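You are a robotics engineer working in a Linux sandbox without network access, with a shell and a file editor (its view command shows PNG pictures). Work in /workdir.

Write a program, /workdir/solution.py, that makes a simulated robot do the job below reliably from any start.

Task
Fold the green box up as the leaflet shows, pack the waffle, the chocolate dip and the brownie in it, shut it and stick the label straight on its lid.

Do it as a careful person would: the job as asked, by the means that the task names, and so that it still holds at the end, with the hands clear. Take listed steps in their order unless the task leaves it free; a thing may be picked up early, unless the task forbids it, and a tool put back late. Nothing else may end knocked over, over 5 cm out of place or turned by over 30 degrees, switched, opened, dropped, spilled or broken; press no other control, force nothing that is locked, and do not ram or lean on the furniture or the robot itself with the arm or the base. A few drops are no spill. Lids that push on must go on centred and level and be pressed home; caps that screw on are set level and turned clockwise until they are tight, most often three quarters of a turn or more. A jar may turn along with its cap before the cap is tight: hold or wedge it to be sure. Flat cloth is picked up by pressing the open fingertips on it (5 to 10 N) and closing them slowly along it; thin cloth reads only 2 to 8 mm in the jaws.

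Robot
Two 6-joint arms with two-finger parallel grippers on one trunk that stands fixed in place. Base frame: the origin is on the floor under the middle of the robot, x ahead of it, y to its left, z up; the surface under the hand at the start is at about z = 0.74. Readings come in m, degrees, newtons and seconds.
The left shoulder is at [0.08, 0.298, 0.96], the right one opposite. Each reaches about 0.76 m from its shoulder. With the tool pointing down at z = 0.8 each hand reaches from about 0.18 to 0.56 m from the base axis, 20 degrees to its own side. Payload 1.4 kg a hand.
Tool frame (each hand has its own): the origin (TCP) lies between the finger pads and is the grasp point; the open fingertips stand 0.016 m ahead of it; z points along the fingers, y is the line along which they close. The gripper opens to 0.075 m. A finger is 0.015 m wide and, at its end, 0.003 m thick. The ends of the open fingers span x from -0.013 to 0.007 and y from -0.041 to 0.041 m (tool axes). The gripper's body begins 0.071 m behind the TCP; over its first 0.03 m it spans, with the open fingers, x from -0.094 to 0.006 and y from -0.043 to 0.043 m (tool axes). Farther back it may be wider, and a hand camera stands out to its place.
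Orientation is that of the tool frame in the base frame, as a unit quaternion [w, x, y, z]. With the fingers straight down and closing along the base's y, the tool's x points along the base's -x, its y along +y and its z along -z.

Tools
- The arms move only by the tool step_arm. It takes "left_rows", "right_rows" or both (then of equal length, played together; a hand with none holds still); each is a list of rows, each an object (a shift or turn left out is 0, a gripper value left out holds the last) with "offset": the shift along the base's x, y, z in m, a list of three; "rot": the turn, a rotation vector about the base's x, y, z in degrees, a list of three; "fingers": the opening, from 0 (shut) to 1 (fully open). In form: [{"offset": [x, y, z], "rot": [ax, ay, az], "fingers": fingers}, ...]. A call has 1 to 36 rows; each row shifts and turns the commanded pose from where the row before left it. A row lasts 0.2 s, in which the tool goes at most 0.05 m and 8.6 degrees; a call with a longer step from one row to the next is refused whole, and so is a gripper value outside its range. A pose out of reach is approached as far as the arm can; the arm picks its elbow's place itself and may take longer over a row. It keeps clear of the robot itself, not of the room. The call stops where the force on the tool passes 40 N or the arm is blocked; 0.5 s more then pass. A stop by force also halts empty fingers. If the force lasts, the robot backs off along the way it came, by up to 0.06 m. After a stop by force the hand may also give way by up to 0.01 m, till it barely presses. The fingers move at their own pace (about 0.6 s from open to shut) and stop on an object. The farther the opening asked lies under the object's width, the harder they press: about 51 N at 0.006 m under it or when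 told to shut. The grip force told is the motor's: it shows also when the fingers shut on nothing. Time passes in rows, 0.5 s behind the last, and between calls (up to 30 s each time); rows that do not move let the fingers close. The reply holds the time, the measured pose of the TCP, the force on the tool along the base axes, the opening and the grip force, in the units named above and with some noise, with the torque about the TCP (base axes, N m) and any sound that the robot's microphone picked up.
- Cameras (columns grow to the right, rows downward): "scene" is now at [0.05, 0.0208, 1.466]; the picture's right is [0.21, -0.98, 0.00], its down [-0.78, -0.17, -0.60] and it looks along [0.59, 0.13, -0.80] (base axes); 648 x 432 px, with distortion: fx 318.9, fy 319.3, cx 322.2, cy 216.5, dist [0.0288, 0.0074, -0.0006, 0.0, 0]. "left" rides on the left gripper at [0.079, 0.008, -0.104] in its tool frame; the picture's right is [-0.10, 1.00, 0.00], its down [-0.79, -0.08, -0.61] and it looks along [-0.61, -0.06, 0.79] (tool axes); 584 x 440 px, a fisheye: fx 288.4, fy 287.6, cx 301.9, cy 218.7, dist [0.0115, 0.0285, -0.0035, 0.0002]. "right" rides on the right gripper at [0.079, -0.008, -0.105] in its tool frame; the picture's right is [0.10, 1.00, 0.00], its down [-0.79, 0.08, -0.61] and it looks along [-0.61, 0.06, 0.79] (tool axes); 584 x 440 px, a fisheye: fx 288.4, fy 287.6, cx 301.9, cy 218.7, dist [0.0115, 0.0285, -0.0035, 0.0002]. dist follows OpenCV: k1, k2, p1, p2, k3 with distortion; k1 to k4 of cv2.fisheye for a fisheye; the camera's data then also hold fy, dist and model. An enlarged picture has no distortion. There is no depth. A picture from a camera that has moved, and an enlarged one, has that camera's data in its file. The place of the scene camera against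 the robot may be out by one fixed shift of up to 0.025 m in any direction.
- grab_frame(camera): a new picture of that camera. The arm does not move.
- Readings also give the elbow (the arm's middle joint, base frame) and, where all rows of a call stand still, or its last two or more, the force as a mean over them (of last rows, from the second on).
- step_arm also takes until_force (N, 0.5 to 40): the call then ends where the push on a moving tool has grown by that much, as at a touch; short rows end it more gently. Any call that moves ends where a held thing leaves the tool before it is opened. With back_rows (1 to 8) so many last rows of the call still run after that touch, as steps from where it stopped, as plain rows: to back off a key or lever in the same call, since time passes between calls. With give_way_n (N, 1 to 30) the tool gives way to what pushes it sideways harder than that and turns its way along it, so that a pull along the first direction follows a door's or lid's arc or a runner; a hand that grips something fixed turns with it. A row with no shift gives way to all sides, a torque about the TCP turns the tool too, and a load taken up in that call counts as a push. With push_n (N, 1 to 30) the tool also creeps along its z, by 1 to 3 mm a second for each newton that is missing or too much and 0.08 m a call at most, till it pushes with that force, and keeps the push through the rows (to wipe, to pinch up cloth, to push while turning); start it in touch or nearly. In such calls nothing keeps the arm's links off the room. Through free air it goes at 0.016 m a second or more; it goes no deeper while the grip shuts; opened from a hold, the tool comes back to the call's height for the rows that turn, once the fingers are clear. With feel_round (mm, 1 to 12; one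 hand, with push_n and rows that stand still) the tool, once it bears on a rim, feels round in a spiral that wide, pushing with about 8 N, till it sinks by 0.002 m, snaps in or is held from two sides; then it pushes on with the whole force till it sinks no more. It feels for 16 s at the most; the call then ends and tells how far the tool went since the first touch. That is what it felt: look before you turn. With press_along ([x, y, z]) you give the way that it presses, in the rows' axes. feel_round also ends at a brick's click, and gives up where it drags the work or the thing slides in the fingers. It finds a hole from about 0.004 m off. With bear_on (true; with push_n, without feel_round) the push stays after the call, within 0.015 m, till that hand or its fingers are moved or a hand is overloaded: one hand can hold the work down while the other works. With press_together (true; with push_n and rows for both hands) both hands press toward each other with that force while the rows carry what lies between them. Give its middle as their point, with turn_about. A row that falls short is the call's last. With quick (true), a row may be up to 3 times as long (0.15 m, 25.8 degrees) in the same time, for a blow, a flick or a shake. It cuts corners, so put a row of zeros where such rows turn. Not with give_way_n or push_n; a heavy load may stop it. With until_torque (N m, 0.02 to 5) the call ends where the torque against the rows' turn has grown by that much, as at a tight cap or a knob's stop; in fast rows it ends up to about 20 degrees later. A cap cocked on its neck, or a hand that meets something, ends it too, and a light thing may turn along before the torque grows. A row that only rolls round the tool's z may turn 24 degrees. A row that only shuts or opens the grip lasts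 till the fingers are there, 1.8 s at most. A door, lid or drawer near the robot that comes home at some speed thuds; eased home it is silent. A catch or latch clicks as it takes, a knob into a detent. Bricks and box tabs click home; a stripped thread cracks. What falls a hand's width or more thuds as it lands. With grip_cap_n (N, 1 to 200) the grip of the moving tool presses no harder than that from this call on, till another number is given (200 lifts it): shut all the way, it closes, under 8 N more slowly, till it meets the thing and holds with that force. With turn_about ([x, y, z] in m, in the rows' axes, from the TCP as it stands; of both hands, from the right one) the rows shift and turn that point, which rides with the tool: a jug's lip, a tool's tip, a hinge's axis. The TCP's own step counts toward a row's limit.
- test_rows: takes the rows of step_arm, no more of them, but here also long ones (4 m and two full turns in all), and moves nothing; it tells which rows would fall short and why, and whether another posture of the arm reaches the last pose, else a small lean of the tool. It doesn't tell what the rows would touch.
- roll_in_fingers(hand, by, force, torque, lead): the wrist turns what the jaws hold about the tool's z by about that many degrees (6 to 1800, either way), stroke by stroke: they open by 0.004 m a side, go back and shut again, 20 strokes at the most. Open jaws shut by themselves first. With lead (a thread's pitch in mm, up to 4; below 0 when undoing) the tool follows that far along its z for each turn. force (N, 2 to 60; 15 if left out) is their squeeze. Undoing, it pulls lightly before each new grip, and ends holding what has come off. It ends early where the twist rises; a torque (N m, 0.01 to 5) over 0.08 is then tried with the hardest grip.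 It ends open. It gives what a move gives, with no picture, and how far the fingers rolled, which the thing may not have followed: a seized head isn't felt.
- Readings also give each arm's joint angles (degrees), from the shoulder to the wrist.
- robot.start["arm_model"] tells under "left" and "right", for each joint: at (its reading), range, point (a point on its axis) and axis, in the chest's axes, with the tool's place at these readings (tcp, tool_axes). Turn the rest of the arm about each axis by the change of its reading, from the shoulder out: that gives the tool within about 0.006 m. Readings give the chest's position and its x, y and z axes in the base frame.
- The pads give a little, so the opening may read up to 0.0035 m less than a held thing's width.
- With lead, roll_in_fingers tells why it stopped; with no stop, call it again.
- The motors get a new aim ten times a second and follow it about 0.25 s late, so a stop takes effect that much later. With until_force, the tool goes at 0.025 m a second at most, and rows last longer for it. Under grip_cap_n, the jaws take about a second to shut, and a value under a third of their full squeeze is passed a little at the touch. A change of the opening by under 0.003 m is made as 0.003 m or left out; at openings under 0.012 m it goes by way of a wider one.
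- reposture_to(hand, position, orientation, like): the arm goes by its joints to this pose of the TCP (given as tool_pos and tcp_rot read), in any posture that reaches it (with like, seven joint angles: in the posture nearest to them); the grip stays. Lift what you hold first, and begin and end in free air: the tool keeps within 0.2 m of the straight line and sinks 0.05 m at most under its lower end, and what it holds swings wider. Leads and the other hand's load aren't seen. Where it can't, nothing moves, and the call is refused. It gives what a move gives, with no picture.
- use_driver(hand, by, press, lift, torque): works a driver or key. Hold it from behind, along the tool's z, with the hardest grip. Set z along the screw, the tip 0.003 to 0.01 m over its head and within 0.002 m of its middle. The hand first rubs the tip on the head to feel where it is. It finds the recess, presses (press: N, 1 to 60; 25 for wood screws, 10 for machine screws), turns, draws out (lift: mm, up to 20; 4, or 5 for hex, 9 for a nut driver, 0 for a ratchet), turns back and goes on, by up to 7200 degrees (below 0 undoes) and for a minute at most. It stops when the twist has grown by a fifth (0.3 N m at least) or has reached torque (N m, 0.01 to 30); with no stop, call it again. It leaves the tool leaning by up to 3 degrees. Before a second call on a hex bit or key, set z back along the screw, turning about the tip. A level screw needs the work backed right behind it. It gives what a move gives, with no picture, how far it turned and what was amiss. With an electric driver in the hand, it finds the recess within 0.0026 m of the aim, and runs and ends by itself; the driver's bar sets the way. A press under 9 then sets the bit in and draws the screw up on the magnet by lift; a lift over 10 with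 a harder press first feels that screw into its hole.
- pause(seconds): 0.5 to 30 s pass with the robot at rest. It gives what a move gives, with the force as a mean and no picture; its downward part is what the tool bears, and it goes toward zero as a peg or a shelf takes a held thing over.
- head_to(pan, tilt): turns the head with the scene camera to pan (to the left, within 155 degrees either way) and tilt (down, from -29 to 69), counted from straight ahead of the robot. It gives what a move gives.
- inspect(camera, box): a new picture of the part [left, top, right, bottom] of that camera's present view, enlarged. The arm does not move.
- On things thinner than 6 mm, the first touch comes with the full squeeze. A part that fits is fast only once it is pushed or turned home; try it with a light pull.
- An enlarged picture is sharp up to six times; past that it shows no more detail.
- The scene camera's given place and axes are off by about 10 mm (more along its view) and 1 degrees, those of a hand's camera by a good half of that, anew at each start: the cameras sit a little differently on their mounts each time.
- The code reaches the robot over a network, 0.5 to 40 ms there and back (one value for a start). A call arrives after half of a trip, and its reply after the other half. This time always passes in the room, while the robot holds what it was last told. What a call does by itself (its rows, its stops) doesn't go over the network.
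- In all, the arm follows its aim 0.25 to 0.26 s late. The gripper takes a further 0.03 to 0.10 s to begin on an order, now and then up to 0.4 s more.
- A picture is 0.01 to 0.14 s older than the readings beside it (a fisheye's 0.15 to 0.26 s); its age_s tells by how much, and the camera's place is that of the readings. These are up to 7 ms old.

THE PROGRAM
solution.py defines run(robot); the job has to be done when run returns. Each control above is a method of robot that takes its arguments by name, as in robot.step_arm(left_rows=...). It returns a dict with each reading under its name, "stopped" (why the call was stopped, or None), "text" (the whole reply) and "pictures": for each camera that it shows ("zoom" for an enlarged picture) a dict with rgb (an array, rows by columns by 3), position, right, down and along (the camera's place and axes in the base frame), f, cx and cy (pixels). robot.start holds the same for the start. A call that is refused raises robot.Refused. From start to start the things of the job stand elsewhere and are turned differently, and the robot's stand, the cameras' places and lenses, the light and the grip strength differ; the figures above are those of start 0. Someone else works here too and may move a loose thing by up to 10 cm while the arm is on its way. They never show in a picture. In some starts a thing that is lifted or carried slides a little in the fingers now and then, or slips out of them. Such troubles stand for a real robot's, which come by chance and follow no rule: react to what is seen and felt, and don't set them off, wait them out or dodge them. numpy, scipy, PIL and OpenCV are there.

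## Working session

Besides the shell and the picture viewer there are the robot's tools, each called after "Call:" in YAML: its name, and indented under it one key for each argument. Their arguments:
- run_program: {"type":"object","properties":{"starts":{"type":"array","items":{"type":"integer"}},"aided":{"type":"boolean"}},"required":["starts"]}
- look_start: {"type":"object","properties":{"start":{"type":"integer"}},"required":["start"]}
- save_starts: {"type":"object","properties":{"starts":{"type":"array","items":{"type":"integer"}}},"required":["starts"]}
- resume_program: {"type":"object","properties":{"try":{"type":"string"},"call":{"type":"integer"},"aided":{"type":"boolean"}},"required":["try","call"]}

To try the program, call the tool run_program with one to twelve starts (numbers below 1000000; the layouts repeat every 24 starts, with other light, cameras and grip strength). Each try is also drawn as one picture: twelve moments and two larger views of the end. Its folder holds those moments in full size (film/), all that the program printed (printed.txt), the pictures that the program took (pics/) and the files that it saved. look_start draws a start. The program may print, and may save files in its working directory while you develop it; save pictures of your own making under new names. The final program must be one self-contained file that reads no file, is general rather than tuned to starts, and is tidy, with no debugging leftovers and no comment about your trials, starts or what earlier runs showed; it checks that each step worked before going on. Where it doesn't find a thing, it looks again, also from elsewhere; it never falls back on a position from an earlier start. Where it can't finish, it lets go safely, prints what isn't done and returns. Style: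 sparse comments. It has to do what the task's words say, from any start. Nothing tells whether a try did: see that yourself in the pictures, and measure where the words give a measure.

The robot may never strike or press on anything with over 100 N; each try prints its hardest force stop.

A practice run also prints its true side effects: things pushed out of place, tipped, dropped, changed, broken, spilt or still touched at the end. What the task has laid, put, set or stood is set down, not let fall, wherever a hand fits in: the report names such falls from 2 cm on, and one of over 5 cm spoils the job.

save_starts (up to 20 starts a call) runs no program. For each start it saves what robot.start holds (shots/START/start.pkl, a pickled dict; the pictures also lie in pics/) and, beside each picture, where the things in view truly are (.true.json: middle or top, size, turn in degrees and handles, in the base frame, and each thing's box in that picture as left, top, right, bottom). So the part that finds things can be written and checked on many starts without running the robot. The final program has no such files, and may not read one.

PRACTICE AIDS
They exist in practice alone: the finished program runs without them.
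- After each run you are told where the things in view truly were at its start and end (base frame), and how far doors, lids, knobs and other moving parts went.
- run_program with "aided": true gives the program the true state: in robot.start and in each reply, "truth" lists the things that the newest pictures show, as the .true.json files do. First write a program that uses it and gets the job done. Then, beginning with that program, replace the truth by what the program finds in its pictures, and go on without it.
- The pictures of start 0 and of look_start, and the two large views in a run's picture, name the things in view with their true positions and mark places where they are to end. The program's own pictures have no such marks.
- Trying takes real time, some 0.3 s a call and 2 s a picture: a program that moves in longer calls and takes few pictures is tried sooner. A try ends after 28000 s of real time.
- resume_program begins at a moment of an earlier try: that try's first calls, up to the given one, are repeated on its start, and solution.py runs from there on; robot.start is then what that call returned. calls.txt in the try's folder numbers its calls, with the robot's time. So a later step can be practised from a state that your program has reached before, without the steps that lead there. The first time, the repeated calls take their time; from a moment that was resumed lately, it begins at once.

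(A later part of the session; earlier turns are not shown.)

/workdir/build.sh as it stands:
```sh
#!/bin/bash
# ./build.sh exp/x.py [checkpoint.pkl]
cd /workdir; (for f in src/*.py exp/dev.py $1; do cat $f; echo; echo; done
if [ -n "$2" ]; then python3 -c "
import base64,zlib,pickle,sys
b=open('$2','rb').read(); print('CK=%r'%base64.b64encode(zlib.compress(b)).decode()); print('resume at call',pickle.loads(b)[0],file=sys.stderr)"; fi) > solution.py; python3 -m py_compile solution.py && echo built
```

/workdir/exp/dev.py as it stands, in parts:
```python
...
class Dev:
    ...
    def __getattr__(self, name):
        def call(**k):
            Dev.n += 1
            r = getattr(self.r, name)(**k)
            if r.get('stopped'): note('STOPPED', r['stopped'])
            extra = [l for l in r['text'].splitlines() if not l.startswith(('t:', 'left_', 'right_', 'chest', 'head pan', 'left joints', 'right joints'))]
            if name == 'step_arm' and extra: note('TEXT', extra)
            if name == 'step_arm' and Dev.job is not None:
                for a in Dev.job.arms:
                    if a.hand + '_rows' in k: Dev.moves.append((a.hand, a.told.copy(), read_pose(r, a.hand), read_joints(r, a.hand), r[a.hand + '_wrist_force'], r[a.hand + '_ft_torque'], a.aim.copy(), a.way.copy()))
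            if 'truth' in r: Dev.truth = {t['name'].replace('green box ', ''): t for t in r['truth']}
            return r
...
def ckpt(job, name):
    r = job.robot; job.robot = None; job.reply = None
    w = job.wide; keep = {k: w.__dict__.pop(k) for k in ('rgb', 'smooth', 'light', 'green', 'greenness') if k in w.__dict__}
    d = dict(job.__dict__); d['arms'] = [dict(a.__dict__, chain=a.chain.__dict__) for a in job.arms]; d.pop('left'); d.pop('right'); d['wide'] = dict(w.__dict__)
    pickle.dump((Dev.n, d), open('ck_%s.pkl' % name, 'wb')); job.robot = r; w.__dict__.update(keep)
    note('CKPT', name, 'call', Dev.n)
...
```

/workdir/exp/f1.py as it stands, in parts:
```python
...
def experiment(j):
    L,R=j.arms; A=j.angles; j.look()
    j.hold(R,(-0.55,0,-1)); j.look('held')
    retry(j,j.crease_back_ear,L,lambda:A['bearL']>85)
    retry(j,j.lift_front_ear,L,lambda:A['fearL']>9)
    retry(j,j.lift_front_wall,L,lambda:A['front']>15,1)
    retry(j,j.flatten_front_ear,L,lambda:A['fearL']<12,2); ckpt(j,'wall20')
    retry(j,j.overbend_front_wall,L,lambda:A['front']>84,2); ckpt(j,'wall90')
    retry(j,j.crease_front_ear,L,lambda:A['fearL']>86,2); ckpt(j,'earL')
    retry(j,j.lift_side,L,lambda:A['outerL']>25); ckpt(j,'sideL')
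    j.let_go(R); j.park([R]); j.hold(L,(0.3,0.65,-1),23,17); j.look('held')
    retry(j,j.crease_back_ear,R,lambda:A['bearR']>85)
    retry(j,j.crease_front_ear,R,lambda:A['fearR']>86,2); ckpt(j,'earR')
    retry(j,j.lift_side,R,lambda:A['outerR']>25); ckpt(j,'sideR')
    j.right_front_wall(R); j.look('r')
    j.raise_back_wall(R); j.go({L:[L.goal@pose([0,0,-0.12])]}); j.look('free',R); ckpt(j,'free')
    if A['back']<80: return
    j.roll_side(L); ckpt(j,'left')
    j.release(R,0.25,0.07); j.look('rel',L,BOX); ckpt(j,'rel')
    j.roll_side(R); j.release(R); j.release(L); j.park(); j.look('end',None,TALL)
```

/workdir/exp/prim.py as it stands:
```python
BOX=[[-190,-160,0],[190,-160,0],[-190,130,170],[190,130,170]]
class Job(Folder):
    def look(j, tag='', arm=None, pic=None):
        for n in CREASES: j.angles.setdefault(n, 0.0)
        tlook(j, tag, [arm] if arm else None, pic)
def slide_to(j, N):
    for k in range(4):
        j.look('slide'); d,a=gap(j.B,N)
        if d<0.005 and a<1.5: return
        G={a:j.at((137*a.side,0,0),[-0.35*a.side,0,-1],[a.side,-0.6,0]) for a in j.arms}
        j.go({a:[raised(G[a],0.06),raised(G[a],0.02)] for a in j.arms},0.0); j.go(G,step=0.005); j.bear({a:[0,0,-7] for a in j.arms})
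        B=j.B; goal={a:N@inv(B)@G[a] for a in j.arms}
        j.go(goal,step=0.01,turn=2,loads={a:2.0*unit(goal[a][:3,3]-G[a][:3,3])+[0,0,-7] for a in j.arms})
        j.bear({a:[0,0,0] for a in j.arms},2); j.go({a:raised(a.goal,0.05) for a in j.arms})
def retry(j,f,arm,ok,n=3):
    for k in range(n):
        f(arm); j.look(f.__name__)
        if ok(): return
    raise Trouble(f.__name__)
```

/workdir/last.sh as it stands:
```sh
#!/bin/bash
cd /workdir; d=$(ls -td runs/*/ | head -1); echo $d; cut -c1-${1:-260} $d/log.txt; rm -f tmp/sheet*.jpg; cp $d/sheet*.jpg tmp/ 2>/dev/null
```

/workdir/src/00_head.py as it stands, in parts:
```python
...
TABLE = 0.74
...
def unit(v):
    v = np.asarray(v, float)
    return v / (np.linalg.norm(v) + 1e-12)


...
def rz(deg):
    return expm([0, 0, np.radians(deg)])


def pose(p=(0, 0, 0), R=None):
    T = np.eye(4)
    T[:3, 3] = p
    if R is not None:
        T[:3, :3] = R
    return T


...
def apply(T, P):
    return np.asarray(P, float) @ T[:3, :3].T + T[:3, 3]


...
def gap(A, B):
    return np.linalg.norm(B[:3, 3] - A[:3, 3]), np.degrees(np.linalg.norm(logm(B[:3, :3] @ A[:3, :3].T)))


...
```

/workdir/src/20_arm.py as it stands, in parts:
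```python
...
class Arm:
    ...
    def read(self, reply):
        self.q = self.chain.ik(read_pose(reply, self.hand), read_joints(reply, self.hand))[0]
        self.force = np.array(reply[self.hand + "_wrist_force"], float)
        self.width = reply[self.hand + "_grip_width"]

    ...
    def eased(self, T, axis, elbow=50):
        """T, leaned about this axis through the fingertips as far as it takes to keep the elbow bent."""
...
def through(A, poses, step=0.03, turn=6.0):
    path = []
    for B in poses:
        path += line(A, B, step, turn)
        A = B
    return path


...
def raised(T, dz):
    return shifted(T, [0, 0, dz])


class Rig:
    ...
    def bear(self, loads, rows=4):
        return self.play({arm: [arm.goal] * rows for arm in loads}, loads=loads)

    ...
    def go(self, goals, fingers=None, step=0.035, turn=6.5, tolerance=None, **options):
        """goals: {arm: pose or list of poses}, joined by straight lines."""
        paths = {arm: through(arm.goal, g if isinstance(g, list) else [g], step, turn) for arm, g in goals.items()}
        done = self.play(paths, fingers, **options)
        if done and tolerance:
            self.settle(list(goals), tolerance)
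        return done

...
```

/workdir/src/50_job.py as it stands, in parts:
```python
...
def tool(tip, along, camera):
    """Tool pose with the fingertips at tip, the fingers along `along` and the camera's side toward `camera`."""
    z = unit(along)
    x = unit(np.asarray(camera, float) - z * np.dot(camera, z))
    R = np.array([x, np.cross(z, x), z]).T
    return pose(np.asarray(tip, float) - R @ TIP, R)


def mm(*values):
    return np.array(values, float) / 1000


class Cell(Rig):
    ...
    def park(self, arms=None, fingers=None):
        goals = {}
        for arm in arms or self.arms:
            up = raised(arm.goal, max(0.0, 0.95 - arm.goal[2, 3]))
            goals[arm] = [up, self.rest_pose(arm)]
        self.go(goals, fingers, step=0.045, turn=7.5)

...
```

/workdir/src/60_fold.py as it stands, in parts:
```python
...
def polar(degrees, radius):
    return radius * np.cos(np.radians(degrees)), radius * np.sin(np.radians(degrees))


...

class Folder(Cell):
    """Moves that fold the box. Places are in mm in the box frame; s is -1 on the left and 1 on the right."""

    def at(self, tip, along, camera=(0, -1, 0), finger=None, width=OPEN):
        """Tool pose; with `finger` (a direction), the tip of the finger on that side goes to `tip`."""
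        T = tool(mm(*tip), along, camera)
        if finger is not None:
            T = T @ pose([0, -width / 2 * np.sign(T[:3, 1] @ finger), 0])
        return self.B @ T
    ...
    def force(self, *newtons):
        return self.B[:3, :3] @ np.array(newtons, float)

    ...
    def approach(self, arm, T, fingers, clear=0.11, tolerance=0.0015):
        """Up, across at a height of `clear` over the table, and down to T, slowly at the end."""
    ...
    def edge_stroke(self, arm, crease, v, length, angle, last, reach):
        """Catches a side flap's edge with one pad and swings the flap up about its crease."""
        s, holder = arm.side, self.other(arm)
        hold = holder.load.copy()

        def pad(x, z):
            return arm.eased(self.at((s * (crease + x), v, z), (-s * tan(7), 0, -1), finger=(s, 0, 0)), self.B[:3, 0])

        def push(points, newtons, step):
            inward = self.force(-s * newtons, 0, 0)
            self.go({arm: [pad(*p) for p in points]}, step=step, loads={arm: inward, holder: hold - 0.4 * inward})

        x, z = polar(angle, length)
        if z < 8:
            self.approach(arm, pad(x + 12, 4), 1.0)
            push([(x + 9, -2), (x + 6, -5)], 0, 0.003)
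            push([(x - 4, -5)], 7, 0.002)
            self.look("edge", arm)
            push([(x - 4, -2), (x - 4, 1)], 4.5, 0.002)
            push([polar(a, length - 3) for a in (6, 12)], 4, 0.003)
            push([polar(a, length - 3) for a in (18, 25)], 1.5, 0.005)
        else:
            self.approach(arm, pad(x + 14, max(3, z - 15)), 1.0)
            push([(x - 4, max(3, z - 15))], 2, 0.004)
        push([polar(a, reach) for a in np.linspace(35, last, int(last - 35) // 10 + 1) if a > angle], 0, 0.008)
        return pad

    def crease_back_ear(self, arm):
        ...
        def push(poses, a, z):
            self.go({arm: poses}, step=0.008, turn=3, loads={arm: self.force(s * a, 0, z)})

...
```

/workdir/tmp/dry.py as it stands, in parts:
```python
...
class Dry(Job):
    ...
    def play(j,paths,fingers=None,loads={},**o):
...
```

```bash
cd /workdir && python3 - <<'EOF'
import re
p='src/60_fold.py'; s=open(p).read()
a=s.index("        def push(points, newtons, step):"); b=s.index("        return pad\n")
s=s[:a]+'''        def push(points, newtons, step, down=0):
            inward = self.force(-s * newtons, 0, 0)
            self.go({arm: [pad(*p) for p in points]}, step=step,
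                    loads={arm: inward - [0, 0, down], holder: hold - 0.4 * inward})

        x, z = polar(angle, length)
        if z < 8:
            firm = 7 if length < 100 else 5.5
            self.approach(arm, pad(x + 13, 4), 1.0)
            push([(x + 10, -2), (x + 6, -3)], 0, 0.003, 3)
            push([(x + 2, -3), (x - 2, -3)], firm, 0.003, 3)
            push([(x - 2, 8), polar(15, length - 2)], firm, 0.003)
            push([polar(a, length - 4) for a in (22, 29)], firm / 2, 0.005)
        else:
            self.approach(arm, pad(x + 14, max(3, z - 15)), 1.0)
            push([(x - 4, max(3, z - 15))], 2, 0.004)
        push([polar(a, reach) for a in np.linspace(35, last, int(last - 35) // 10 + 1) if a > angle], 0, 0.008)
'''+s[b:]
open(p,'w').write(s)
EOF
./build.sh "exp/prim.py exp/f1.py" runs/032_start0/ck_placed.pkl
```

```text
builtresume at call 70
```

Call:
resume_program:
  try: "runs/032_start0"
  call: 70
  aided: true

```text
start 0: the program ran to its end; ended at 371 s after 158 calls; force stops 3, the hardest at 42 N; side effects: waffle box is still touched; picture: runs/046_start0/film.png
truly, at the start (base frame, m): green box middle [0.432, 0.085, 0.741], turned -76.0 degrees; waffle middle [0.457, 0.403, 0.749], turned 129.0 degrees; green box inside top [0.435, 0.086, 0.743], turned -76.0 degrees; chocolate dip middle [0.32, 0.573, 0.748], turned -28.0 degrees; brownie middle [0.336, 0.398, 0.748], turned 170.0 degrees; label middle [0.402, -0.283, 0.815], turned -84.0 degrees; label feeder middle [0.439, -0.279, 0.777], turned -84.0 degrees; green box left inner wall middle [0.379, 0.29, 0.741], turned to 0.0 degrees (shut 90.0, open 0.0); green box left front ear middle [0.309, 0.185, 0.741], turned to -0.0 degrees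 (shut 90.0, open 0.0); green box left wall top middle [0.388, 0.255, 0.741], turned to 0.0 degrees (shut 90.0, open 0.0); green box left outer wall middle [0.397, 0.219, 0.741], turned to 0.0 degrees (shut 90.0, open 0.0); green box left back ear middle [0.491, 0.233, 0.741], turned to 0.0 degrees (shut 90.0, open 0.0); green box front wall middle [0.339, 0.062, 0.741], turned to 0.0 degrees (shut 90.0, open 0.0); green box right inner wall middle [0.485, -0.119, 0.741], turned to 0.0 degrees (shut 90.0, open 0.0); green box back wall middle [0.524, 0.109, 0.741], turned to -0.0 degrees (shut 90.0, open 0.0); green box right front ear middle [0.372, -0.062, 0.741], turned to -0.0 degrees (shut 90.0, open 0.0)
truly, at the end (base frame, m): green box middle [0.425, 0.033, 0.741], turned -87.0 degrees; waffle middle [0.457, 0.403, 0.749], turned 129.0 degrees; green box inside top [0.429, 0.033, 0.743], turned -87.0 degrees; chocolate dip middle [0.32, 0.573, 0.748], turned -28.0 degrees; brownie middle [0.336, 0.398, 0.748], turned 170.0 degrees; label middle [0.402, -0.283, 0.815], turned -84.0 degrees; green box back wall middle [0.521, 0.038, 0.741], turned to 0.0 degrees (shut 90.0, open 0.0); green box front wall middle [0.353, 0.03, 0.774], turned to 72.0 degrees (shut 90.0, open 0.0); green box left front ear middle [0.375, 0.13, 0.781], turned to 91.6 degrees (shut 90.0, open 0.0); green box left outer wall middle [0.419, 0.165, 0.76], turned to 31.9 degrees (shut 90.0, open 0.0); green box left back ear middle [0.514, 0.137, 0.769], turned to 92.1 degrees (shut 90.0, open 0.0); green box right front ear middle [0.385, -0.069, 0.781], turned to 90.3 degrees (shut 90.0, open 0.0); green box left wall top middle [0.417, 0.196, 0.78], turned to 16.5 degrees (shut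 90.0, open 0.0); green box right back ear middle [0.524, -0.06, 0.769], turned to 94.0 degrees (shut 90.0, open 0.0); green box right wall top middle [0.434, -0.142, 0.742], turned to 0.1 degrees (shut 90.0, open 0.0); green box right inner wall middle [0.436, -0.178, 0.742], turned to -0.0 degrees (shut 90.0, open 0.0)
truly, parts that move: green box left inner wall turns from 90 (shut) to 0 (open) degrees: 0 at the start, 0 to 12 on the way, 1.3 at the end; green box left front ear turns from 90 (shut) to 0 (open) degrees: -0 at the start, -78.9 to 172 on the way, 91.6 at the end; green box left wall top turns from 90 (shut) to 0 (open) degrees: 0 at the start, 0 to 35.4 on the way, 16.5 at the end; green box left outer wall turns from 90 (shut) to 0 (open) degrees: 0 at the start, -0.1 to 72.2 on the way, 31.9 at the end; green box left back ear turns from 90 (shut) to 0 (open) degrees: 0 at the start, 0 to 172 on the way, 92.1 at the end; green box front wall turns from 90 (shut) to 0 (open) degrees: 0 at the start, 0 to 161.8 on the way, 72 at the end; green box right inner wall turns from 90 (shut) to 0 (open) degrees: 0 at the start, 0 to 0 on the way, -0 at the end; green box back wall turns from 90 (shut) to 0 (open) degrees: -0 at the start, -0 to -0 on the way, 0 at the end
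```

```bash
cd /workdir && ./last.sh 300
```

```text
runs/046_start0/
[71]  box [0.423, 0.035, 0.742] -87 tilt 0 |  
[75] held box [0.423, 0.035, 0.741] -87 tilt 0 |  
[87] flat box [0.423, 0.034, 0.741] -87 tilt 0 | beL=172 l tip [-22.6  87.5   7.9] err [-1.4  3.5 -0.3] F [1. 2. 9.] w75
[89] crease_back_ear box [0.423, 0.034, 0.741] -87 tilt 0 | beL=92 
[98] lift_front_ear box [0.423, 0.034, 0.741] -87 tilt 0 | feL=12 
[109] lift_front_wall box [0.423, 0.034, 0.741] -87 tilt 0 | F=24 feL=29 
[112] flatten_front_ear box [0.423, 0.034, 0.741] -87 tilt 0 | F=17 feL=10 
[112] CKPT wall20 call 112
[125] flat box [0.425, 0.034, 0.741] -88 tilt 0 | F=151 feL=-39 beL=92 tL=1 feR=-38 beR=1 l tip [-40.5 -15.   25.7] err [-0.7 -5.4  9.3] F [-1. -8. 22.] w0
[127] flat box [0.425, 0.034, 0.741] -88 tilt 0 | F=162 feL=-78 beL=92 tL=1 feR=-78 beR=1 l tip [-40.3 -10.8  16. ] err [-0.5 -2.7 -0.4] F [ 3. -6. 24.] w0
[130] overbend_front_wall box [0.425, 0.034, 0.741] -88 tilt 0 | F=84 feL=-38 beL=92 feR=-38 beR=1 
[141] flat box [0.425, 0.034, 0.741] -88 tilt 0 | F=161 feL=-77 beL=92 tL=1 feR=-77 beR=1 l tip [-40.2 -10.1  17.3] err [-0.  -2.1  1. ] F [-1. -8. 18.] w0
[143] flat box [0.425, 0.034, 0.741] -88 tilt 0 | F=162 feL=-79 beL=92 tL=1 feR=-79 beR=1 l tip [-40.6 -10.3  15.9] err [-0.6 -2.3 -0.4] F [ 3. -7. 25.] w0
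[146] overbend_front_wall box [0.425, 0.034, 0.741] -88 tilt 0 | F=90 feL=-41 beL=92 feR=-41 beR=1 
[146] CKPT wall90 call 146
[153] flat box [0.424, 0.034, 0.741] -87 tilt 0 | F=82 feL=172 beL=92 tL=1 feR=-39 beR=1 l tip [-63.8 -53.7  10. ] err [-6.3  2.9  0. ] F [ 1.  7. -1.] w0
[155] crease_front_ear box [0.424, 0.034, 0.741] -87 tilt 0 | F=82 feL=92 beL=92 tL=1 feR=-39 beR=1 
[155] CKPT earL call 155
[165] up box [0.424, 0.034, 0.741] -87 tilt 0 | F=82 feL=92 oL=72 tL=35 iL=11 feR=-39 beR=1 l tip [-53.9   2.4 129.2] err [-4.8  2.4  3.8] F [-3. -4.  0.] w75
[167] lift_side box [0.424, 0.034, 0.741] -87 tilt 0 | F=82 feL=92 beL=92 tL=17 iL=1 feR=-39 beR=1 
[167] CKPT sideL call 167
[175] held box [0.425, 0.033, 0.741] -87 tilt 0 | F=82 feL=92 beL=92 oL=32 tL=17 iL=1 feR=-39 beR=1 
[184] flat box [0.425, 0.034, 0.741] -87 tilt 0 | F=82 feL=92 beL=92 oL=32 tL=17 beR=172 wR=1 r tip [22.2 85.8  9.4] err [0.4 1.9 1.2] F [-1.  2.  9.] w75
[186] crease_back_ear box [0.425, 0.034, 0.741] -87 tilt 0 | F=82 feL=92 beL=92 oL=32 tL=17 beR=94 wR=1 
[193] flat box [0.425, 0.034, 0.741] -87 tilt 0 | F=73 feL=92 beL=92 oL=32 tL=17 feR=172 beR=94 r tip [ 42.6 -60.    8. ] err [-14.2  -2.4  -2. ] F [-4.  7. -3.] w0
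[195] crease_front_ear box [0.425, 0.034, 0.741] -87 tilt 0 | F=72 feL=92 beL=92 oL=32 tL=17 feR=90 beR=94 
[195] CKPT earR call 195
[196] STOPPED stopped in row 13 (right hand): the force on the tool passed its limit at 42 N (the readings are from after the stop); the commanded pose is now the measured one
[196] TEXT ['stops so far: 1, the hardest at 42 N', 'stopped in row 13 (right hand): the force on the tool passed its limit at 42 N (the readings are from after the stop); the commanded pose is now the measured one']
[197] TEXT ['stops so far: 1, the hardest at 42 N']
[198] TEXT ['stops so far: 1, the hardest at 42 N']
[199] TEXT ['stops so far: 1, the hardest at 42 N']
[200] TEXT ['stops so far: 1, the hardest at 42 N']
[201] TEXT ['stops so far: 1, the hardest at 42 N']
[202] TEXT ['stops so far: 1, the hardest at 42 N']
[203] up box [0.425, 0.034, 0.741] -87 tilt 0 | F=72 feL=92 beL=92 oL=32 tL=16 iL=1 feR=90 beR=94 r tip [ 49.9  -0.  126. ] err [1.2 0.1 0.6] F [ 3. -5. -1.] w75
[204] TEXT ['stops so far: 1, the hardest at 42 N']
[205] lift_side box [0.425, 0.034, 0.741] -87 tilt 0 | F=72 feL=92 beL=92 oL=32 tL=16 feR=90 beR=94 
[206] STOPPED stopped in row 7 (right hand): the force on the tool passed its limit at 40 N (the readings are from after the stop); the commanded pose is now the measured one
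[206] TEXT ['stops so far: 2, the hardest at 42 N', 'stopped in row 7 (right hand): the force on the tool passed its limit at 40 N (the readings are from after the stop); the commanded pose is now the measured one']
[207] TEXT ['stops so far: 2, the hardest at 42 N']
[208] TEXT ['stops so far: 2, the hardest at 42 N']
[209] TEXT ['stops so far: 2, the hardest at 42 N']
[210] TEXT ['stops so far: 2, the hardest at 42 N']
[211] TEXT ['stops so far: 2, the hardest at 42 N']
[212] TEXT ['stops so far: 2, the hardest at 42 N']
[213] up box [0.425, 0.033, 0.741] -87 tilt 0 | F=72 feL=92 beL=92 oL=32 tL=16 iL=1 feR=90 beR=94 r tip [ 48.5  -0.2 126. ] err [-0.2 -0.1  0.6] F [ 2. -5. -0.] w75
[214] TEXT ['stops so far: 2, the hardest at 42 N']
[215] lift_side box [0.425, 0.033, 0.741] -87 tilt 0 | F=72 feL=92 beL=92 oL=32 tL=16 feR=90 beR=94 
[216] TEXT ['stops so far: 2, the hardest at 42 N']
[217] TEXT ['stops so far: 2, the hardest at 42 N']
[218] TEXT ['stops so far: 2, the hardest at 42 N']
[219] TEXT ['stops so far: 2, the hardest at 42 N']
[220] TEXT ['stops so far: 2, the hardest at 42 N']
[221] STOPPED stopped in row 5 (right hand): the force on the tool passed its limit at 40 N (the readings are from after the stop); the commanded pose is now the measured one
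[221] TEXT ['stops so far: 3, the hardest at 42 N', 'stopped in row 5 (right hand): the force on the tool passed its limit at 40 N (the readings are from after the stop); the commanded pose is now the measured one']
[222] TEXT ['stops so far: 3, the hardest at 42 N']
[223] TEXT ['stops so far: 3, the hardest at 42 N']
[224] TEXT ['stops so far: 3, the hardest at 42 N']
[225] TEXT ['stops so far: 3, the hardest at 42 N']
[226] up box [0.425, 0.033, 0.741] -87 tilt 0 | F=72 feL=92 beL=92 oL=32 tL=16 iL=1 feR=90 beR=94 r tip [ 47.7  -1.4 118.5] err [-1.2 -1.2 -6.9] F [ 2. -3.  1.] w75
[227] TEXT ['stops so far: 3, the hardest at 42 N']
[228] lift_side box [0.425, 0.033, 0.741] -87 tilt 0 | F=72 feL=92 beL=92 oL=32 tL=16 feR=90 beR=94 
[228] Traceback (most recent call last):
  File "solution.py", line 1044, in run
    experiment(job)
    ~~~~~~~~~~^^^^^
  File "solution.py", line 1116, in experiment
    retry(j,j.lift_side,R,lambda:A['outerR']>25); ckpt(j,'sideR')
    ~~~~~^^^^^^^^^^^^^^^^^^^^^^^^^^^^^^^^^^^^^^^
  File "solution.py", line 1099, in retry
    raise Trouble(f.__name__)
<run_path>.Trouble: lift_side

[228] CKPT end call 228
```

```bash
cd /workdir && sed -n 194,200p runs/046_start0/calls.txt | cut -c1-200; cat tmp/dry.py; sed -n 1,80p tmp/off.py
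```

```text
194 295.0 s step_arm
195 295.0 s grab_frame
196 298.0 s step_arm
197 299.4 s step_arm
198 305.5 s step_arm
199 306.8 s step_arm
200 310.2 s step_arm
# dry run of primitives: reach + arm gaps + clearance to panels
exec(open('/workdir/tmp/off.py').read())
_HP={}
def parts(h):
    k=round(h)
    if k not in _HP: _HP[k]={n:P[::3] if n!='cam' else P for n,P in hand_parts(k).items()}
    return _HP[k]
class Dry(Job):
    skip=(); worst=dict(miss=0,body=999,joint=999,arms=999); near={}
    def look(j,*a,**k): pass
    def settle(j,*a,**k): pass
    def play(j,paths,fingers=None,loads={},**o):
        n=max(len(p) for p in paths.values()); poses=panel_poses(j.B,j.angles)
        up=[k for k in PANELS if k not in j.skip and apply(poses[k],PANELS[k][3])[:,2].max()>TABLE+0.006]
        for k in range(n):
            for arm,p in paths.items():
                T=p[min(k,len(p)-1)]; arm.q,m=arm.solve(T,arm.aim); arm.aim=arm.q; arm.goal=T
                f=fingers.get(arm) if isinstance(fingers,dict) else fingers
                if f is not None: arm.fingers=f[k] if np.ndim(f) else f
                w=j.worst; w['miss']=max(w['miss'],m*1000); w['body']=min(w['body'],body_gap(arm,arm.q))
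                w['joint']=min(w['joint'],np.degrees(np.minimum(arm.q-arm.chain.low,arm.chain.high-arm.q)[1:].min()))
                if k%2==0 or k==n-1:
                    for name,P in parts(arm.fingers*37.5).items():
                        P=apply(T,P); D={kk:panel_dist(P,poses[kk],PANELS[kk][3]).min()*1000 for kk in up}
                        if name in('body','cam'): D['table']=(P[:,2].min()-TABLE)*1000
                        for kk,d in D.items():
                            key='%s.%s/%s'%(arm.hand[0],name.rstrip('+-'),kk)
                            if d<j.near.get(key,14): j.near[key]=d
            j.worst['arms']=min(j.worst['arms'],arms_gap(j.left,j.left.q,j.right,j.right.q))
        return True
    def grip(j,arm,f,**o): arm.fingers=f
    def test(j,f,*a,skip=(),**k):
        j.worst=dict(miss=0,body=999,joint=999,arms=999); j.near={}; j.skip=skip; f(*a,**k)
        print(f.__name__,' '.join('%s=%.0f'%kv for kv in j.worst.items()),'|',' '.join('%s=%.0f'%kv for kv in j.near.items()))
def dry(path,x=0.416,y=0.03,yaw=-90):
    j=restore(Dry,None,open(path,'rb').read()); j.B=pose([x,y,j.B[2,3]],rz(yaw)); j.angles={n:0.0 for n in CREASES}; j.clicks=0; j.reply={}
    for a in j.arms: a.strain=np.zeros(6); a.load=np.zeros(3)
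    return j
# offline helpers: exec(open('tmp/off.py').read())
import glob, pickle, os, sys
os.chdir('/workdir/tmp')
for f in sorted(glob.glob('/workdir/src/*.py')) + ['/workdir/exp/dev.py', '/workdir/exp/prim.py']: exec(open(f).read())
os.chdir('/workdir')
def load(p): return restore(globals().get('Job', Cell), None, open(p, 'rb').read())
def boxpts(x0, x1, y0, y1, z0, z1, d=8):
    g = np.stack(np.meshgrid(*[np.linspace(a, b, max(2, int((b - a) / d) + 1)) for a, b in ((x0, x1), (y0, y1), (z0, z1))]), -1).reshape(-1, 3)
    return g[np.any((g == g.min(0)) | (g == g.max(0)), 1)]
def hand_parts(h):
    parts = {}
    for s, n in ((-1, 'f-'), (1, 'f+')):
        P = []
        for z in np.arange(16, -72, -3.0):
            b = 16 - z; x0 = -1 - b * 0.9; t = 3 + 0.25 * b
            for x in np.linspace(x0, 7, int((7 - x0) / 4) + 2):
                P += [(x, s * h, z), (x, s * min(h + t, max(43, h + 3.5)), z)]
        parts[n] = np.array(P)
    parts['body'] = np.r_[boxpts(-94, 6, -43, 43, -101, -71), boxpts(-78, -8, -35, 35, -200, -101)]
    parts['cam'] = np.r_[boxpts(66, 94, -22, 22, -120, -92, 6), np.linspace([0, 0, -135], [75, 0, -112], 14)]
    return {k: v / 1000 for k, v in parts.items()}
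def seg_dist(P, a, b):
    t = np.clip((P - a) @ (b - a) / max((b - a) @ (b - a), 1e-12), 0, 1); return np.linalg.norm(P - a - t[:, None] * (b - a), axis=1)
def panel_dist(P, T, outline):
    Q = apply(inv(T), P); z = np.abs(Q[:, 2] + CARD / 2)
    e = np.min([seg_dist(Q[:, :2], a[:2], b[:2]) for a, b in zip(outline, np.roll(outline, -1, 0))], 0)
    return np.hypot(z, np.where(inside(outline, Q), 0, e)) - CARD / 2
def clearance(T, h, B, angles, limit=12, skip=()):
    out = []; poses = panel_poses(B, angles)
    for n, P in hand_parts(h).items():
        P = apply(T, P); d = (P[:, 2].min() - TABLE) * 1000
        if d < limit: out.append('%s/table %.0f' % (n, d))
        for k, (_, _, _, o) in PANELS.items():
            if k in skip or apply(poses[k], o)[:, 2].max() < TABLE + 0.004: continue
            d = panel_dist(P, poses[k], o).min() * 1000
            if d < limit: out.append('%s/%s %.0f' % (n, k, d))
    return ', '.join(out)
def reach(arm, T, q=None):
    q, miss = arm.solve(T, arm.aim if q is None else q)
    m = np.degrees(np.minimum(q - arm.chain.low, arm.chain.high - q))
    return q, ('OK ' if miss < 0.001 else 'MISS%.0f ' % (miss * 1000)) + 'j%d:%.0f' % (m[3:].argmin() + 4, m[3:].min())
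def draw(B, angles, hands, size=300, scale=0.75, centre=(0, 20, 90)):
    ims = []
    for ax in (np.array([[1, 0, 0], [0, 0, -1]]), np.array([[0, 1, 0], [0, 0, -1]]), np.array([[1, 0, 0], [0, -1, 0]])):
        im = np.full((size, int(size * 1.4), 3), 255, np.uint8)
        px = lambda P: np.round((apply(inv(B), P) * 1000 - centre) @ ax.T * scale + [size * 0.7, size / 2]).astype(np.int32)
        for k, T in panel_poses(B, angles).items(): cv2.polylines(im, [px(apply(T, PANELS[k][3]))], True, (0, 140, 0))
        for c, (T, h) in zip(((200, 0, 0), (0, 0, 200)), hands):
            for n, P in hand_parts(h).items(): cv2.polylines(im, [cv2.convexHull(px(apply(T, P)))], True, c)
        ims.append(im)
    return np.hstack(ims)
HP=np.array([(0,0,0),(3,38,12),(3,-38,12),(-45,0,-86),(-85,35,-86),(-85,-35,-86),(0,35,-86),(0,-35,-86),(79,0,-104),(-44,0,-140),(40,0,-120)])/1000
GRP=np.array([0,1,1,2,3,3,4,4,5,6,7,8,9,10])
def spheres(arm,q):
    T,P,A=arm.chain.frames(q); return np.r_[apply(T,HP),P[[3,4]],[(P[3]*3+P[2])/4]]
def body_gap(arm,q):
    S=spheres(arm,q)*1000; r=np.array([-58,-54,1,-31,-33,-39,-35,-53,-25,-19,-5])[GRP]
    f=lambda dx,dz: np.where((dx>0)|(dz>0),np.hypot(np.maximum(dx,0),np.maximum(dz,0)),np.maximum(dx,dz))
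    return (np.minimum(f(S[:,0]-224,S[:,2]-911),f(np.hypot(S[:,0]-65,np.abs(S[:,1])-300)-118,S[:,2]-1064))-r).min()
def arms_gap(L,ql,R,qr):
    r=np.array([17,5,15,16,8,14,31,10,34,46,51])[GRP]
    return (np.linalg.norm(spheres(L,ql)[:,None]-spheres(R,qr)[None],axis=-1)*1000-r[:,None]-r[None]).min()
def reach(arm, T, q=None):
    q, miss = arm.solve(T, arm.aim if q is None else q)
    m = np.degrees(np.minimum(q - arm.chain.low, arm.chain.high - q)); b = body_gap(arm, q)
    return q, ('OK ' if miss < 0.001 else 'MISS%.0f ' % (miss * 1000)) + 'j%d:%.0f' % (m[1:].argmin() + 2, m[1:].min()) + (' BODY%.0f' % b if b < 40 else '')
def overhang(T,h,P,normal):
    "how far the finger (z<65) sticks out along `normal` (box frame) beyond its tip"
    Q=apply(inv(P)@T,np.r_[hand_parts(h)['f-'],hand_parts(h)['f+']])*1000; d=Q@normal
    return d[(Q[:,2]>45)&(Q[:,2]<63)].max()-d[Q[:,2]<Q[:,2].min()+6].max()
```

View /workdir/runs/046_start0/film.png

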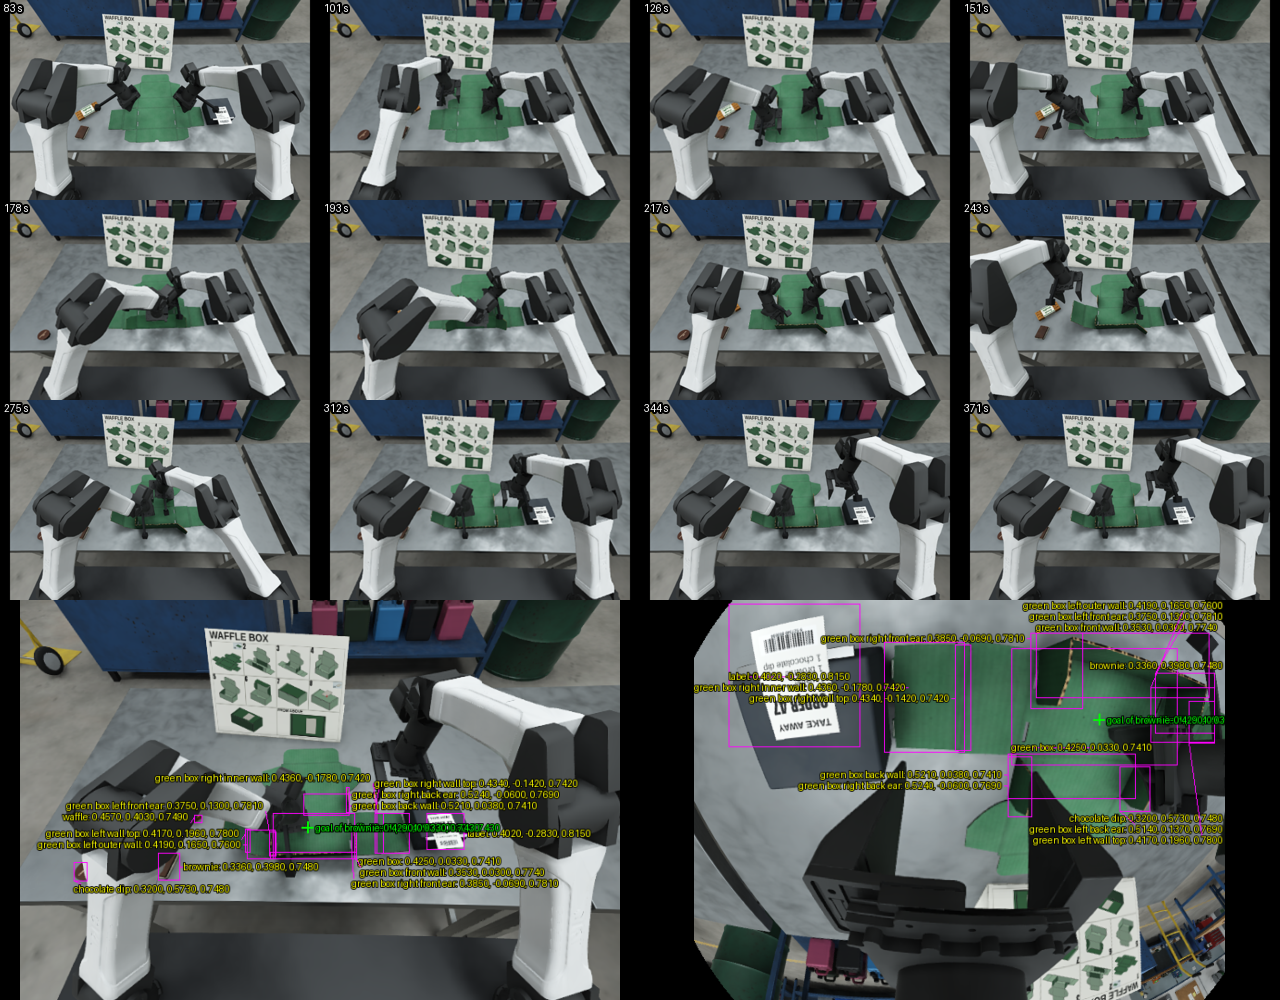

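```bash
cd /workdir
sed -i "s/'left joints', 'right joints'))/'left joints', 'right joints', 'stops so far', 'stopped in'))/" exp/dev.py
cat > src/55_slide.py <<'EOF'
# ---------------------------------------------------------------- sliding the blank

HUB = mm(0, 45, 0)


def yaw_of(T):
    return np.degrees(np.arctan2(T[1, 0], T[0, 0]))


class Slider(Cell):
    def drag(self, route):
        """Presses two fingertips on the flat blank and takes it through these poses."""
        across = route[len(route) // 2][:3, :3].T @ [0, 0.09, 0]

        def tip(arm, B):
            T = tool(apply(B, HUB - arm.side * across), (0.1, 0.3 * arm.side, -1), (-1, 0, 0))
            return arm.eased(T, np.array([0, -1.0, 0]))

        first = {arm: tip(arm, self.B) for arm in self.arms}
        self.go({arm: [raised(arm.goal, max(0, TABLE + 0.1 - arm.goal[2, 3])), raised(T, 0.09), raised(T, 0.025)]
                 for arm, T in first.items()}, 0.0)
        self.go(first, step=0.006, tolerance=0.003)
        down = np.array([0, 0, -8.0])
        self.bear({arm: down for arm in self.arms}, 3)
        poses = through(self.B, route, 0.012, 5)
        paths = {arm: [tip(arm, B) for B in poses] for arm in self.arms}
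        for k in range(0, len(poses), 5):
            part = {arm: path[k:k + 5] for arm, path in paths.items()}
            self.play(part, loads={arm: down + 2.5 * unit(p[-1][:3, 3] - arm.goal[:3, 3]) for arm, p in part.items()})
        for _ in range(3):
            lags = {arm: arm.lag * [1, 1, 0] for arm in self.arms}
            if max(np.linalg.norm(lag) for lag in lags.values()) < 0.003:
                break
            self.bear({arm: arm.load + 200 * lag for arm, lag in lags.items()}, 2)
        self.play({arm: [arm.T] * 2 + [raised(arm.T, dz) for dz in (0.01, 0.03, 0.06)] for arm in self.arms},
                  loads={arm: np.zeros(3) for arm in self.arms})
EOF
sed -i 's/^class Folder(Cell):/class Folder(Slider):/' src/60_fold.py
python3 - <<'EOF'
p='exp/prim.py'; s=open(p).read()
a=s.index('def slide_to'); b=s.index('def retry')
s=s[:a]+'''def slide_to(j, N):
    for k in range(5):
        j.look('slide'); d,a=gap(j.B,N)
        if d<0.005 and a<1.5: return
        j.drag([N])
'''+s[b:]
open(p,'w').write(s)
p='exp/f1.py'; s=open(p).read()
s=s.replace("j.look()\n","j.look()\n    slide_to(j,pose([0.415,0.074,j.B[2,3]],rz(-90))); j.park([L]); ckpt(j,'placed')\n",1).replace("A['front']>84,2","A['front']>80,2")
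open(p,'w').write(s)
EOF
./build.sh "exp/prim.py exp/f1.py" runs/006_start0/ck_cal.pkl
```

```text
builtresume at call 41
```

Call:
resume_program:
  try: "runs/006_start0"
  call: 41
  aided: true

```text
start 0: the program ran to its end; ended at 279 s after 140 calls; force stops 0; side effects: waffle box is still touched; picture: runs/047_start0/film.png
truly, at the start (base frame, m): green box middle [0.432, 0.085, 0.741], turned -76.0 degrees; waffle middle [0.457, 0.403, 0.749], turned 129.0 degrees; green box inside top [0.435, 0.086, 0.743], turned -76.0 degrees; chocolate dip middle [0.32, 0.573, 0.748], turned -28.0 degrees; brownie middle [0.336, 0.398, 0.748], turned 170.0 degrees; label middle [0.402, -0.283, 0.815], turned -84.0 degrees; label feeder middle [0.439, -0.279, 0.777], turned -84.0 degrees; green box left inner wall middle [0.379, 0.29, 0.741], turned to 0.0 degrees (shut 90.0, open 0.0); green box left front ear middle [0.309, 0.185, 0.741], turned to -0.0 degrees (shut 90.0, open 0.0); green box left wall top middle [0.388, 0.255, 0.741], turned to 0.0 degrees (shut 90.0, open 0.0); green box left outer wall middle [0.397, 0.219, 0.741], turned to 0.0 degrees (shut 90.0, open 0.0); green box left back ear middle [0.491, 0.233, 0.741], turned to 0.0 degrees (shut 90.0, open 0.0); green box front wall middle [0.339, 0.062, 0.741], turned to 0.0 degrees (shut 90.0, open 0.0); green box right inner wall middle [0.485, -0.119, 0.741], turned to 0.0 degrees (shut 90.0, open 0.0); green box back wall middle [0.524, 0.109, 0.741], turned to -0.0 degrees (shut 90.0, open 0.0); green box right front ear middle [0.372, -0.062, 0.741], turned to -0.0 degrees (shut 90.0, open 0.0)
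truly, at the end (base frame, m): green box middle [0.423, 0.068, 0.741], turned -91.0 degrees; waffle middle [0.457, 0.403, 0.749], turned 129.0 degrees; green box inside top [0.427, 0.067, 0.743], turned -91.0 degrees; chocolate dip middle [0.32, 0.573, 0.748], turned -28.0 degrees; brownie middle [0.336, 0.398, 0.748], turned 170.0 degrees; label middle [0.402, -0.283, 0.815], turned -84.0 degrees; green box right front ear middle [0.37, -0.035, 0.783], turned to 82.6 degrees (shut 90.0, open 0.0); green box back wall middle [0.519, 0.065, 0.741], turned to 0.0 degrees (shut 90.0, open 0.0); green box front wall middle [0.347, 0.069, 0.772], turned to 65.1 degrees (shut 90.0, open 0.0); green box left front ear middle [0.375, 0.168, 0.783], turned to 91.9 degrees (shut 90.0, open 0.0); green box left outer wall middle [0.426, 0.2, 0.759], turned to 31.2 degrees (shut 90.0, open 0.0); green box left back ear middle [0.519, 0.164, 0.769], turned to 93.1 degrees (shut 90.0, open 0.0); green box right outer wall middle [0.42, -0.07, 0.742], turned to 0.0 degrees (shut 90.0, open 0.0); green box right wall top middle [0.419, -0.107, 0.742], turned to -0.0 degrees (shut 90.0, open 0.0); green box left wall top middle [0.426, 0.231, 0.779], turned to 16.9 degrees (shut 90.0, open 0.0); green box right back ear middle [0.515, -0.032, 0.769], turned to 94.9 degrees (shut 90.0, open 0.0)
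truly, parts that move: green box left inner wall turns from 90 (shut) to 0 (open) degrees: 0 at the start, 0 to 11.2 on the way, 1.3 at the end; green box left front ear turns from 90 (shut) to 0 (open) degrees: -0 at the start, -78.5 to 172 on the way, 91.9 at the end; green box left wall top turns from 90 (shut) to 0 (open) degrees: 0 at the start, 0 to 36.2 on the way, 16.9 at the end; green box left outer wall turns from 90 (shut) to 0 (open) degrees: 0 at the start, -0.1 to 70.4 on the way, 31.2 at the end; green box left back ear turns from 90 (shut) to 0 (open) degrees: 0 at the start, 0 to 172 on the way, 93.1 at the end; green box front wall turns from 90 (shut) to 0 (open) degrees: 0 at the start, 0 to 161.6 on the way, 65.1 at the end; green box right inner wall turns from 90 (shut) to 0 (open) degrees: 0 at the start, 0 to 0 on the way, -0 at the end; green box back wall turns from 90 (shut) to 0 (open) degrees: -0 at the start, -0 to -0 on the way, 0 at the end
```

```bash
cd /workdir && ./last.sh 300
```

```text
runs/047_start0/
[42] toff [-4.2  0.3  0. ]
[42]  box [0.432, 0.085, 0.741] -76 tilt 0 |  
[43] slide box [0.432, 0.085, 0.741] -76 tilt 0 |  
[53] slide box [0.424, 0.069, 0.742] -86 tilt 0 |  
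[62] slide box [0.422, 0.068, 0.742] -91 tilt 0 |  
[63] CKPT placed call 63
[67] held box [0.422, 0.068, 0.741] -91 tilt 0 |  
[76] flat box [0.422, 0.068, 0.741] -91 tilt 0 | beL=172 l tip [-23.8  83.3   7.8] err [-2.6 -0.8 -0.4] F [ 2.  4. 11.] w75
[78] crease_back_ear box [0.422, 0.068, 0.741] -91 tilt 0 | beL=93 
[90] lift_front_ear box [0.422, 0.068, 0.741] -91 tilt 0 | feL=12 
[101] lift_front_wall box [0.422, 0.068, 0.741] -91 tilt 0 | F=24 feL=29 
[104] flatten_front_ear box [0.422, 0.068, 0.741] -91 tilt 0 | F=17 feL=10 
[104] CKPT wall20 call 104
[116] flat box [0.423, 0.068, 0.741] -92 tilt 0 | F=152 feL=-42 beL=93 tL=1 feR=-42 beR=1 l tip [-38.3 -14.7  25.4] err [ 1.4 -5.2  9. ] F [-2. -9. 21.] w0
[118] flat box [0.423, 0.068, 0.741] -92 tilt 0 | F=162 feL=-78 beL=93 tL=1 feR=-78 beR=1 l tip [-38.5 -10.6  16.3] err [ 1.5 -2.5 -0.1] F [ 3. -6. 24.] w0
[121] overbend_front_wall box [0.423, 0.068, 0.741] -92 tilt 0 | F=84 feL=-38 beL=93 feR=-38 beR=1 
[121] CKPT wall90 call 121
[128] flat box [0.422, 0.068, 0.741] -91 tilt 0 | F=81 feL=172 beL=93 tL=1 feR=-36 beR=1 l tip [-63.  -53.9   9.3] err [-5.2  2.9 -0.7] F [-0.  8. -0.] w0
[130] crease_front_ear box [0.422, 0.068, 0.741] -91 tilt 0 | F=81 feL=92 beL=93 tL=1 feR=-36 beR=1 
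[130] CKPT earL call 130
[138] up box [0.422, 0.068, 0.741] -91 tilt 0 | F=81 feL=92 oL=70 tL=36 iL=11 feR=-36 beR=1 l tip [-56.9   0.4 127.9] err [-7.8  0.4  2.5] F [-2. -4.  1.] w75
[140] lift_side box [0.422, 0.068, 0.741] -91 tilt 0 | F=81 feL=92 beL=93 tL=17 iL=1 feR=-36 beR=1 
[140] CKPT sideL call 140
[148] held box [0.423, 0.067, 0.741] -91 tilt 0 | F=81 feL=92 beL=93 oL=31 tL=17 iL=1 feR=-36 beR=1 
[157] flat box [0.423, 0.068, 0.741] -91 tilt 0 | F=81 feL=92 beL=93 oL=31 tL=17 beR=172 wR=1 r tip [22.3 86.  10. ] err [0.9 2.2 1.8] F [-2.  3. 10.] w75
[159] crease_back_ear box [0.423, 0.068, 0.741] -91 tilt 0 | F=81 feL=92 beL=93 oL=31 tL=17 iL=1 beR=95 wR=1 
[168] flat box [0.423, 0.068, 0.741] -91 tilt 0 | F=67 feL=92 beL=93 oL=31 tL=17 feR=45 beR=95 r tip [ 60.4 -66.6   9.4] err [ 3.4 -9.  -0.6] F [-2.  5. -2.] w0
[170] crease_front_ear box [0.423, 0.068, 0.741] -91 tilt 0 | F=67 feL=92 beL=93 oL=31 tL=17 feR=45 beR=95 
[179] flat box [0.423, 0.068, 0.741] -91 tilt 0 | F=44 feL=92 beL=93 oL=31 tL=17 feR=161 beR=95 r tip [ 47.9 -55.3   7.8] err [-9.1  2.3 -2.2] F [-4.  7. -1.] w0
[181] crease_front_ear box [0.423, 0.068, 0.741] -91 tilt 0 | F=65 feL=92 beL=93 oL=31 tL=17 feR=83 beR=95 
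[181] Traceback (most recent call last):
  File "solution.py", line 1082, in run
    experiment(job)
    ~~~~~~~~~~^^^^^
  File "solution.py", line 1150, in experiment
    retry(j,j.crease_front_ear,R,lambda:A['fearR']>86,2); ckpt(j,'earR')
    ~~~~~^^^^^^^^^^^^^^^^^^^^^^^^^^^^^^^^^^^^^^^^^^^^^^^
  File "solution.py", line 1133, in retry
    raise Trouble(f.__name__)
<run_path>.Trouble: crease_front_ear

[181] CKPT end call 181
```

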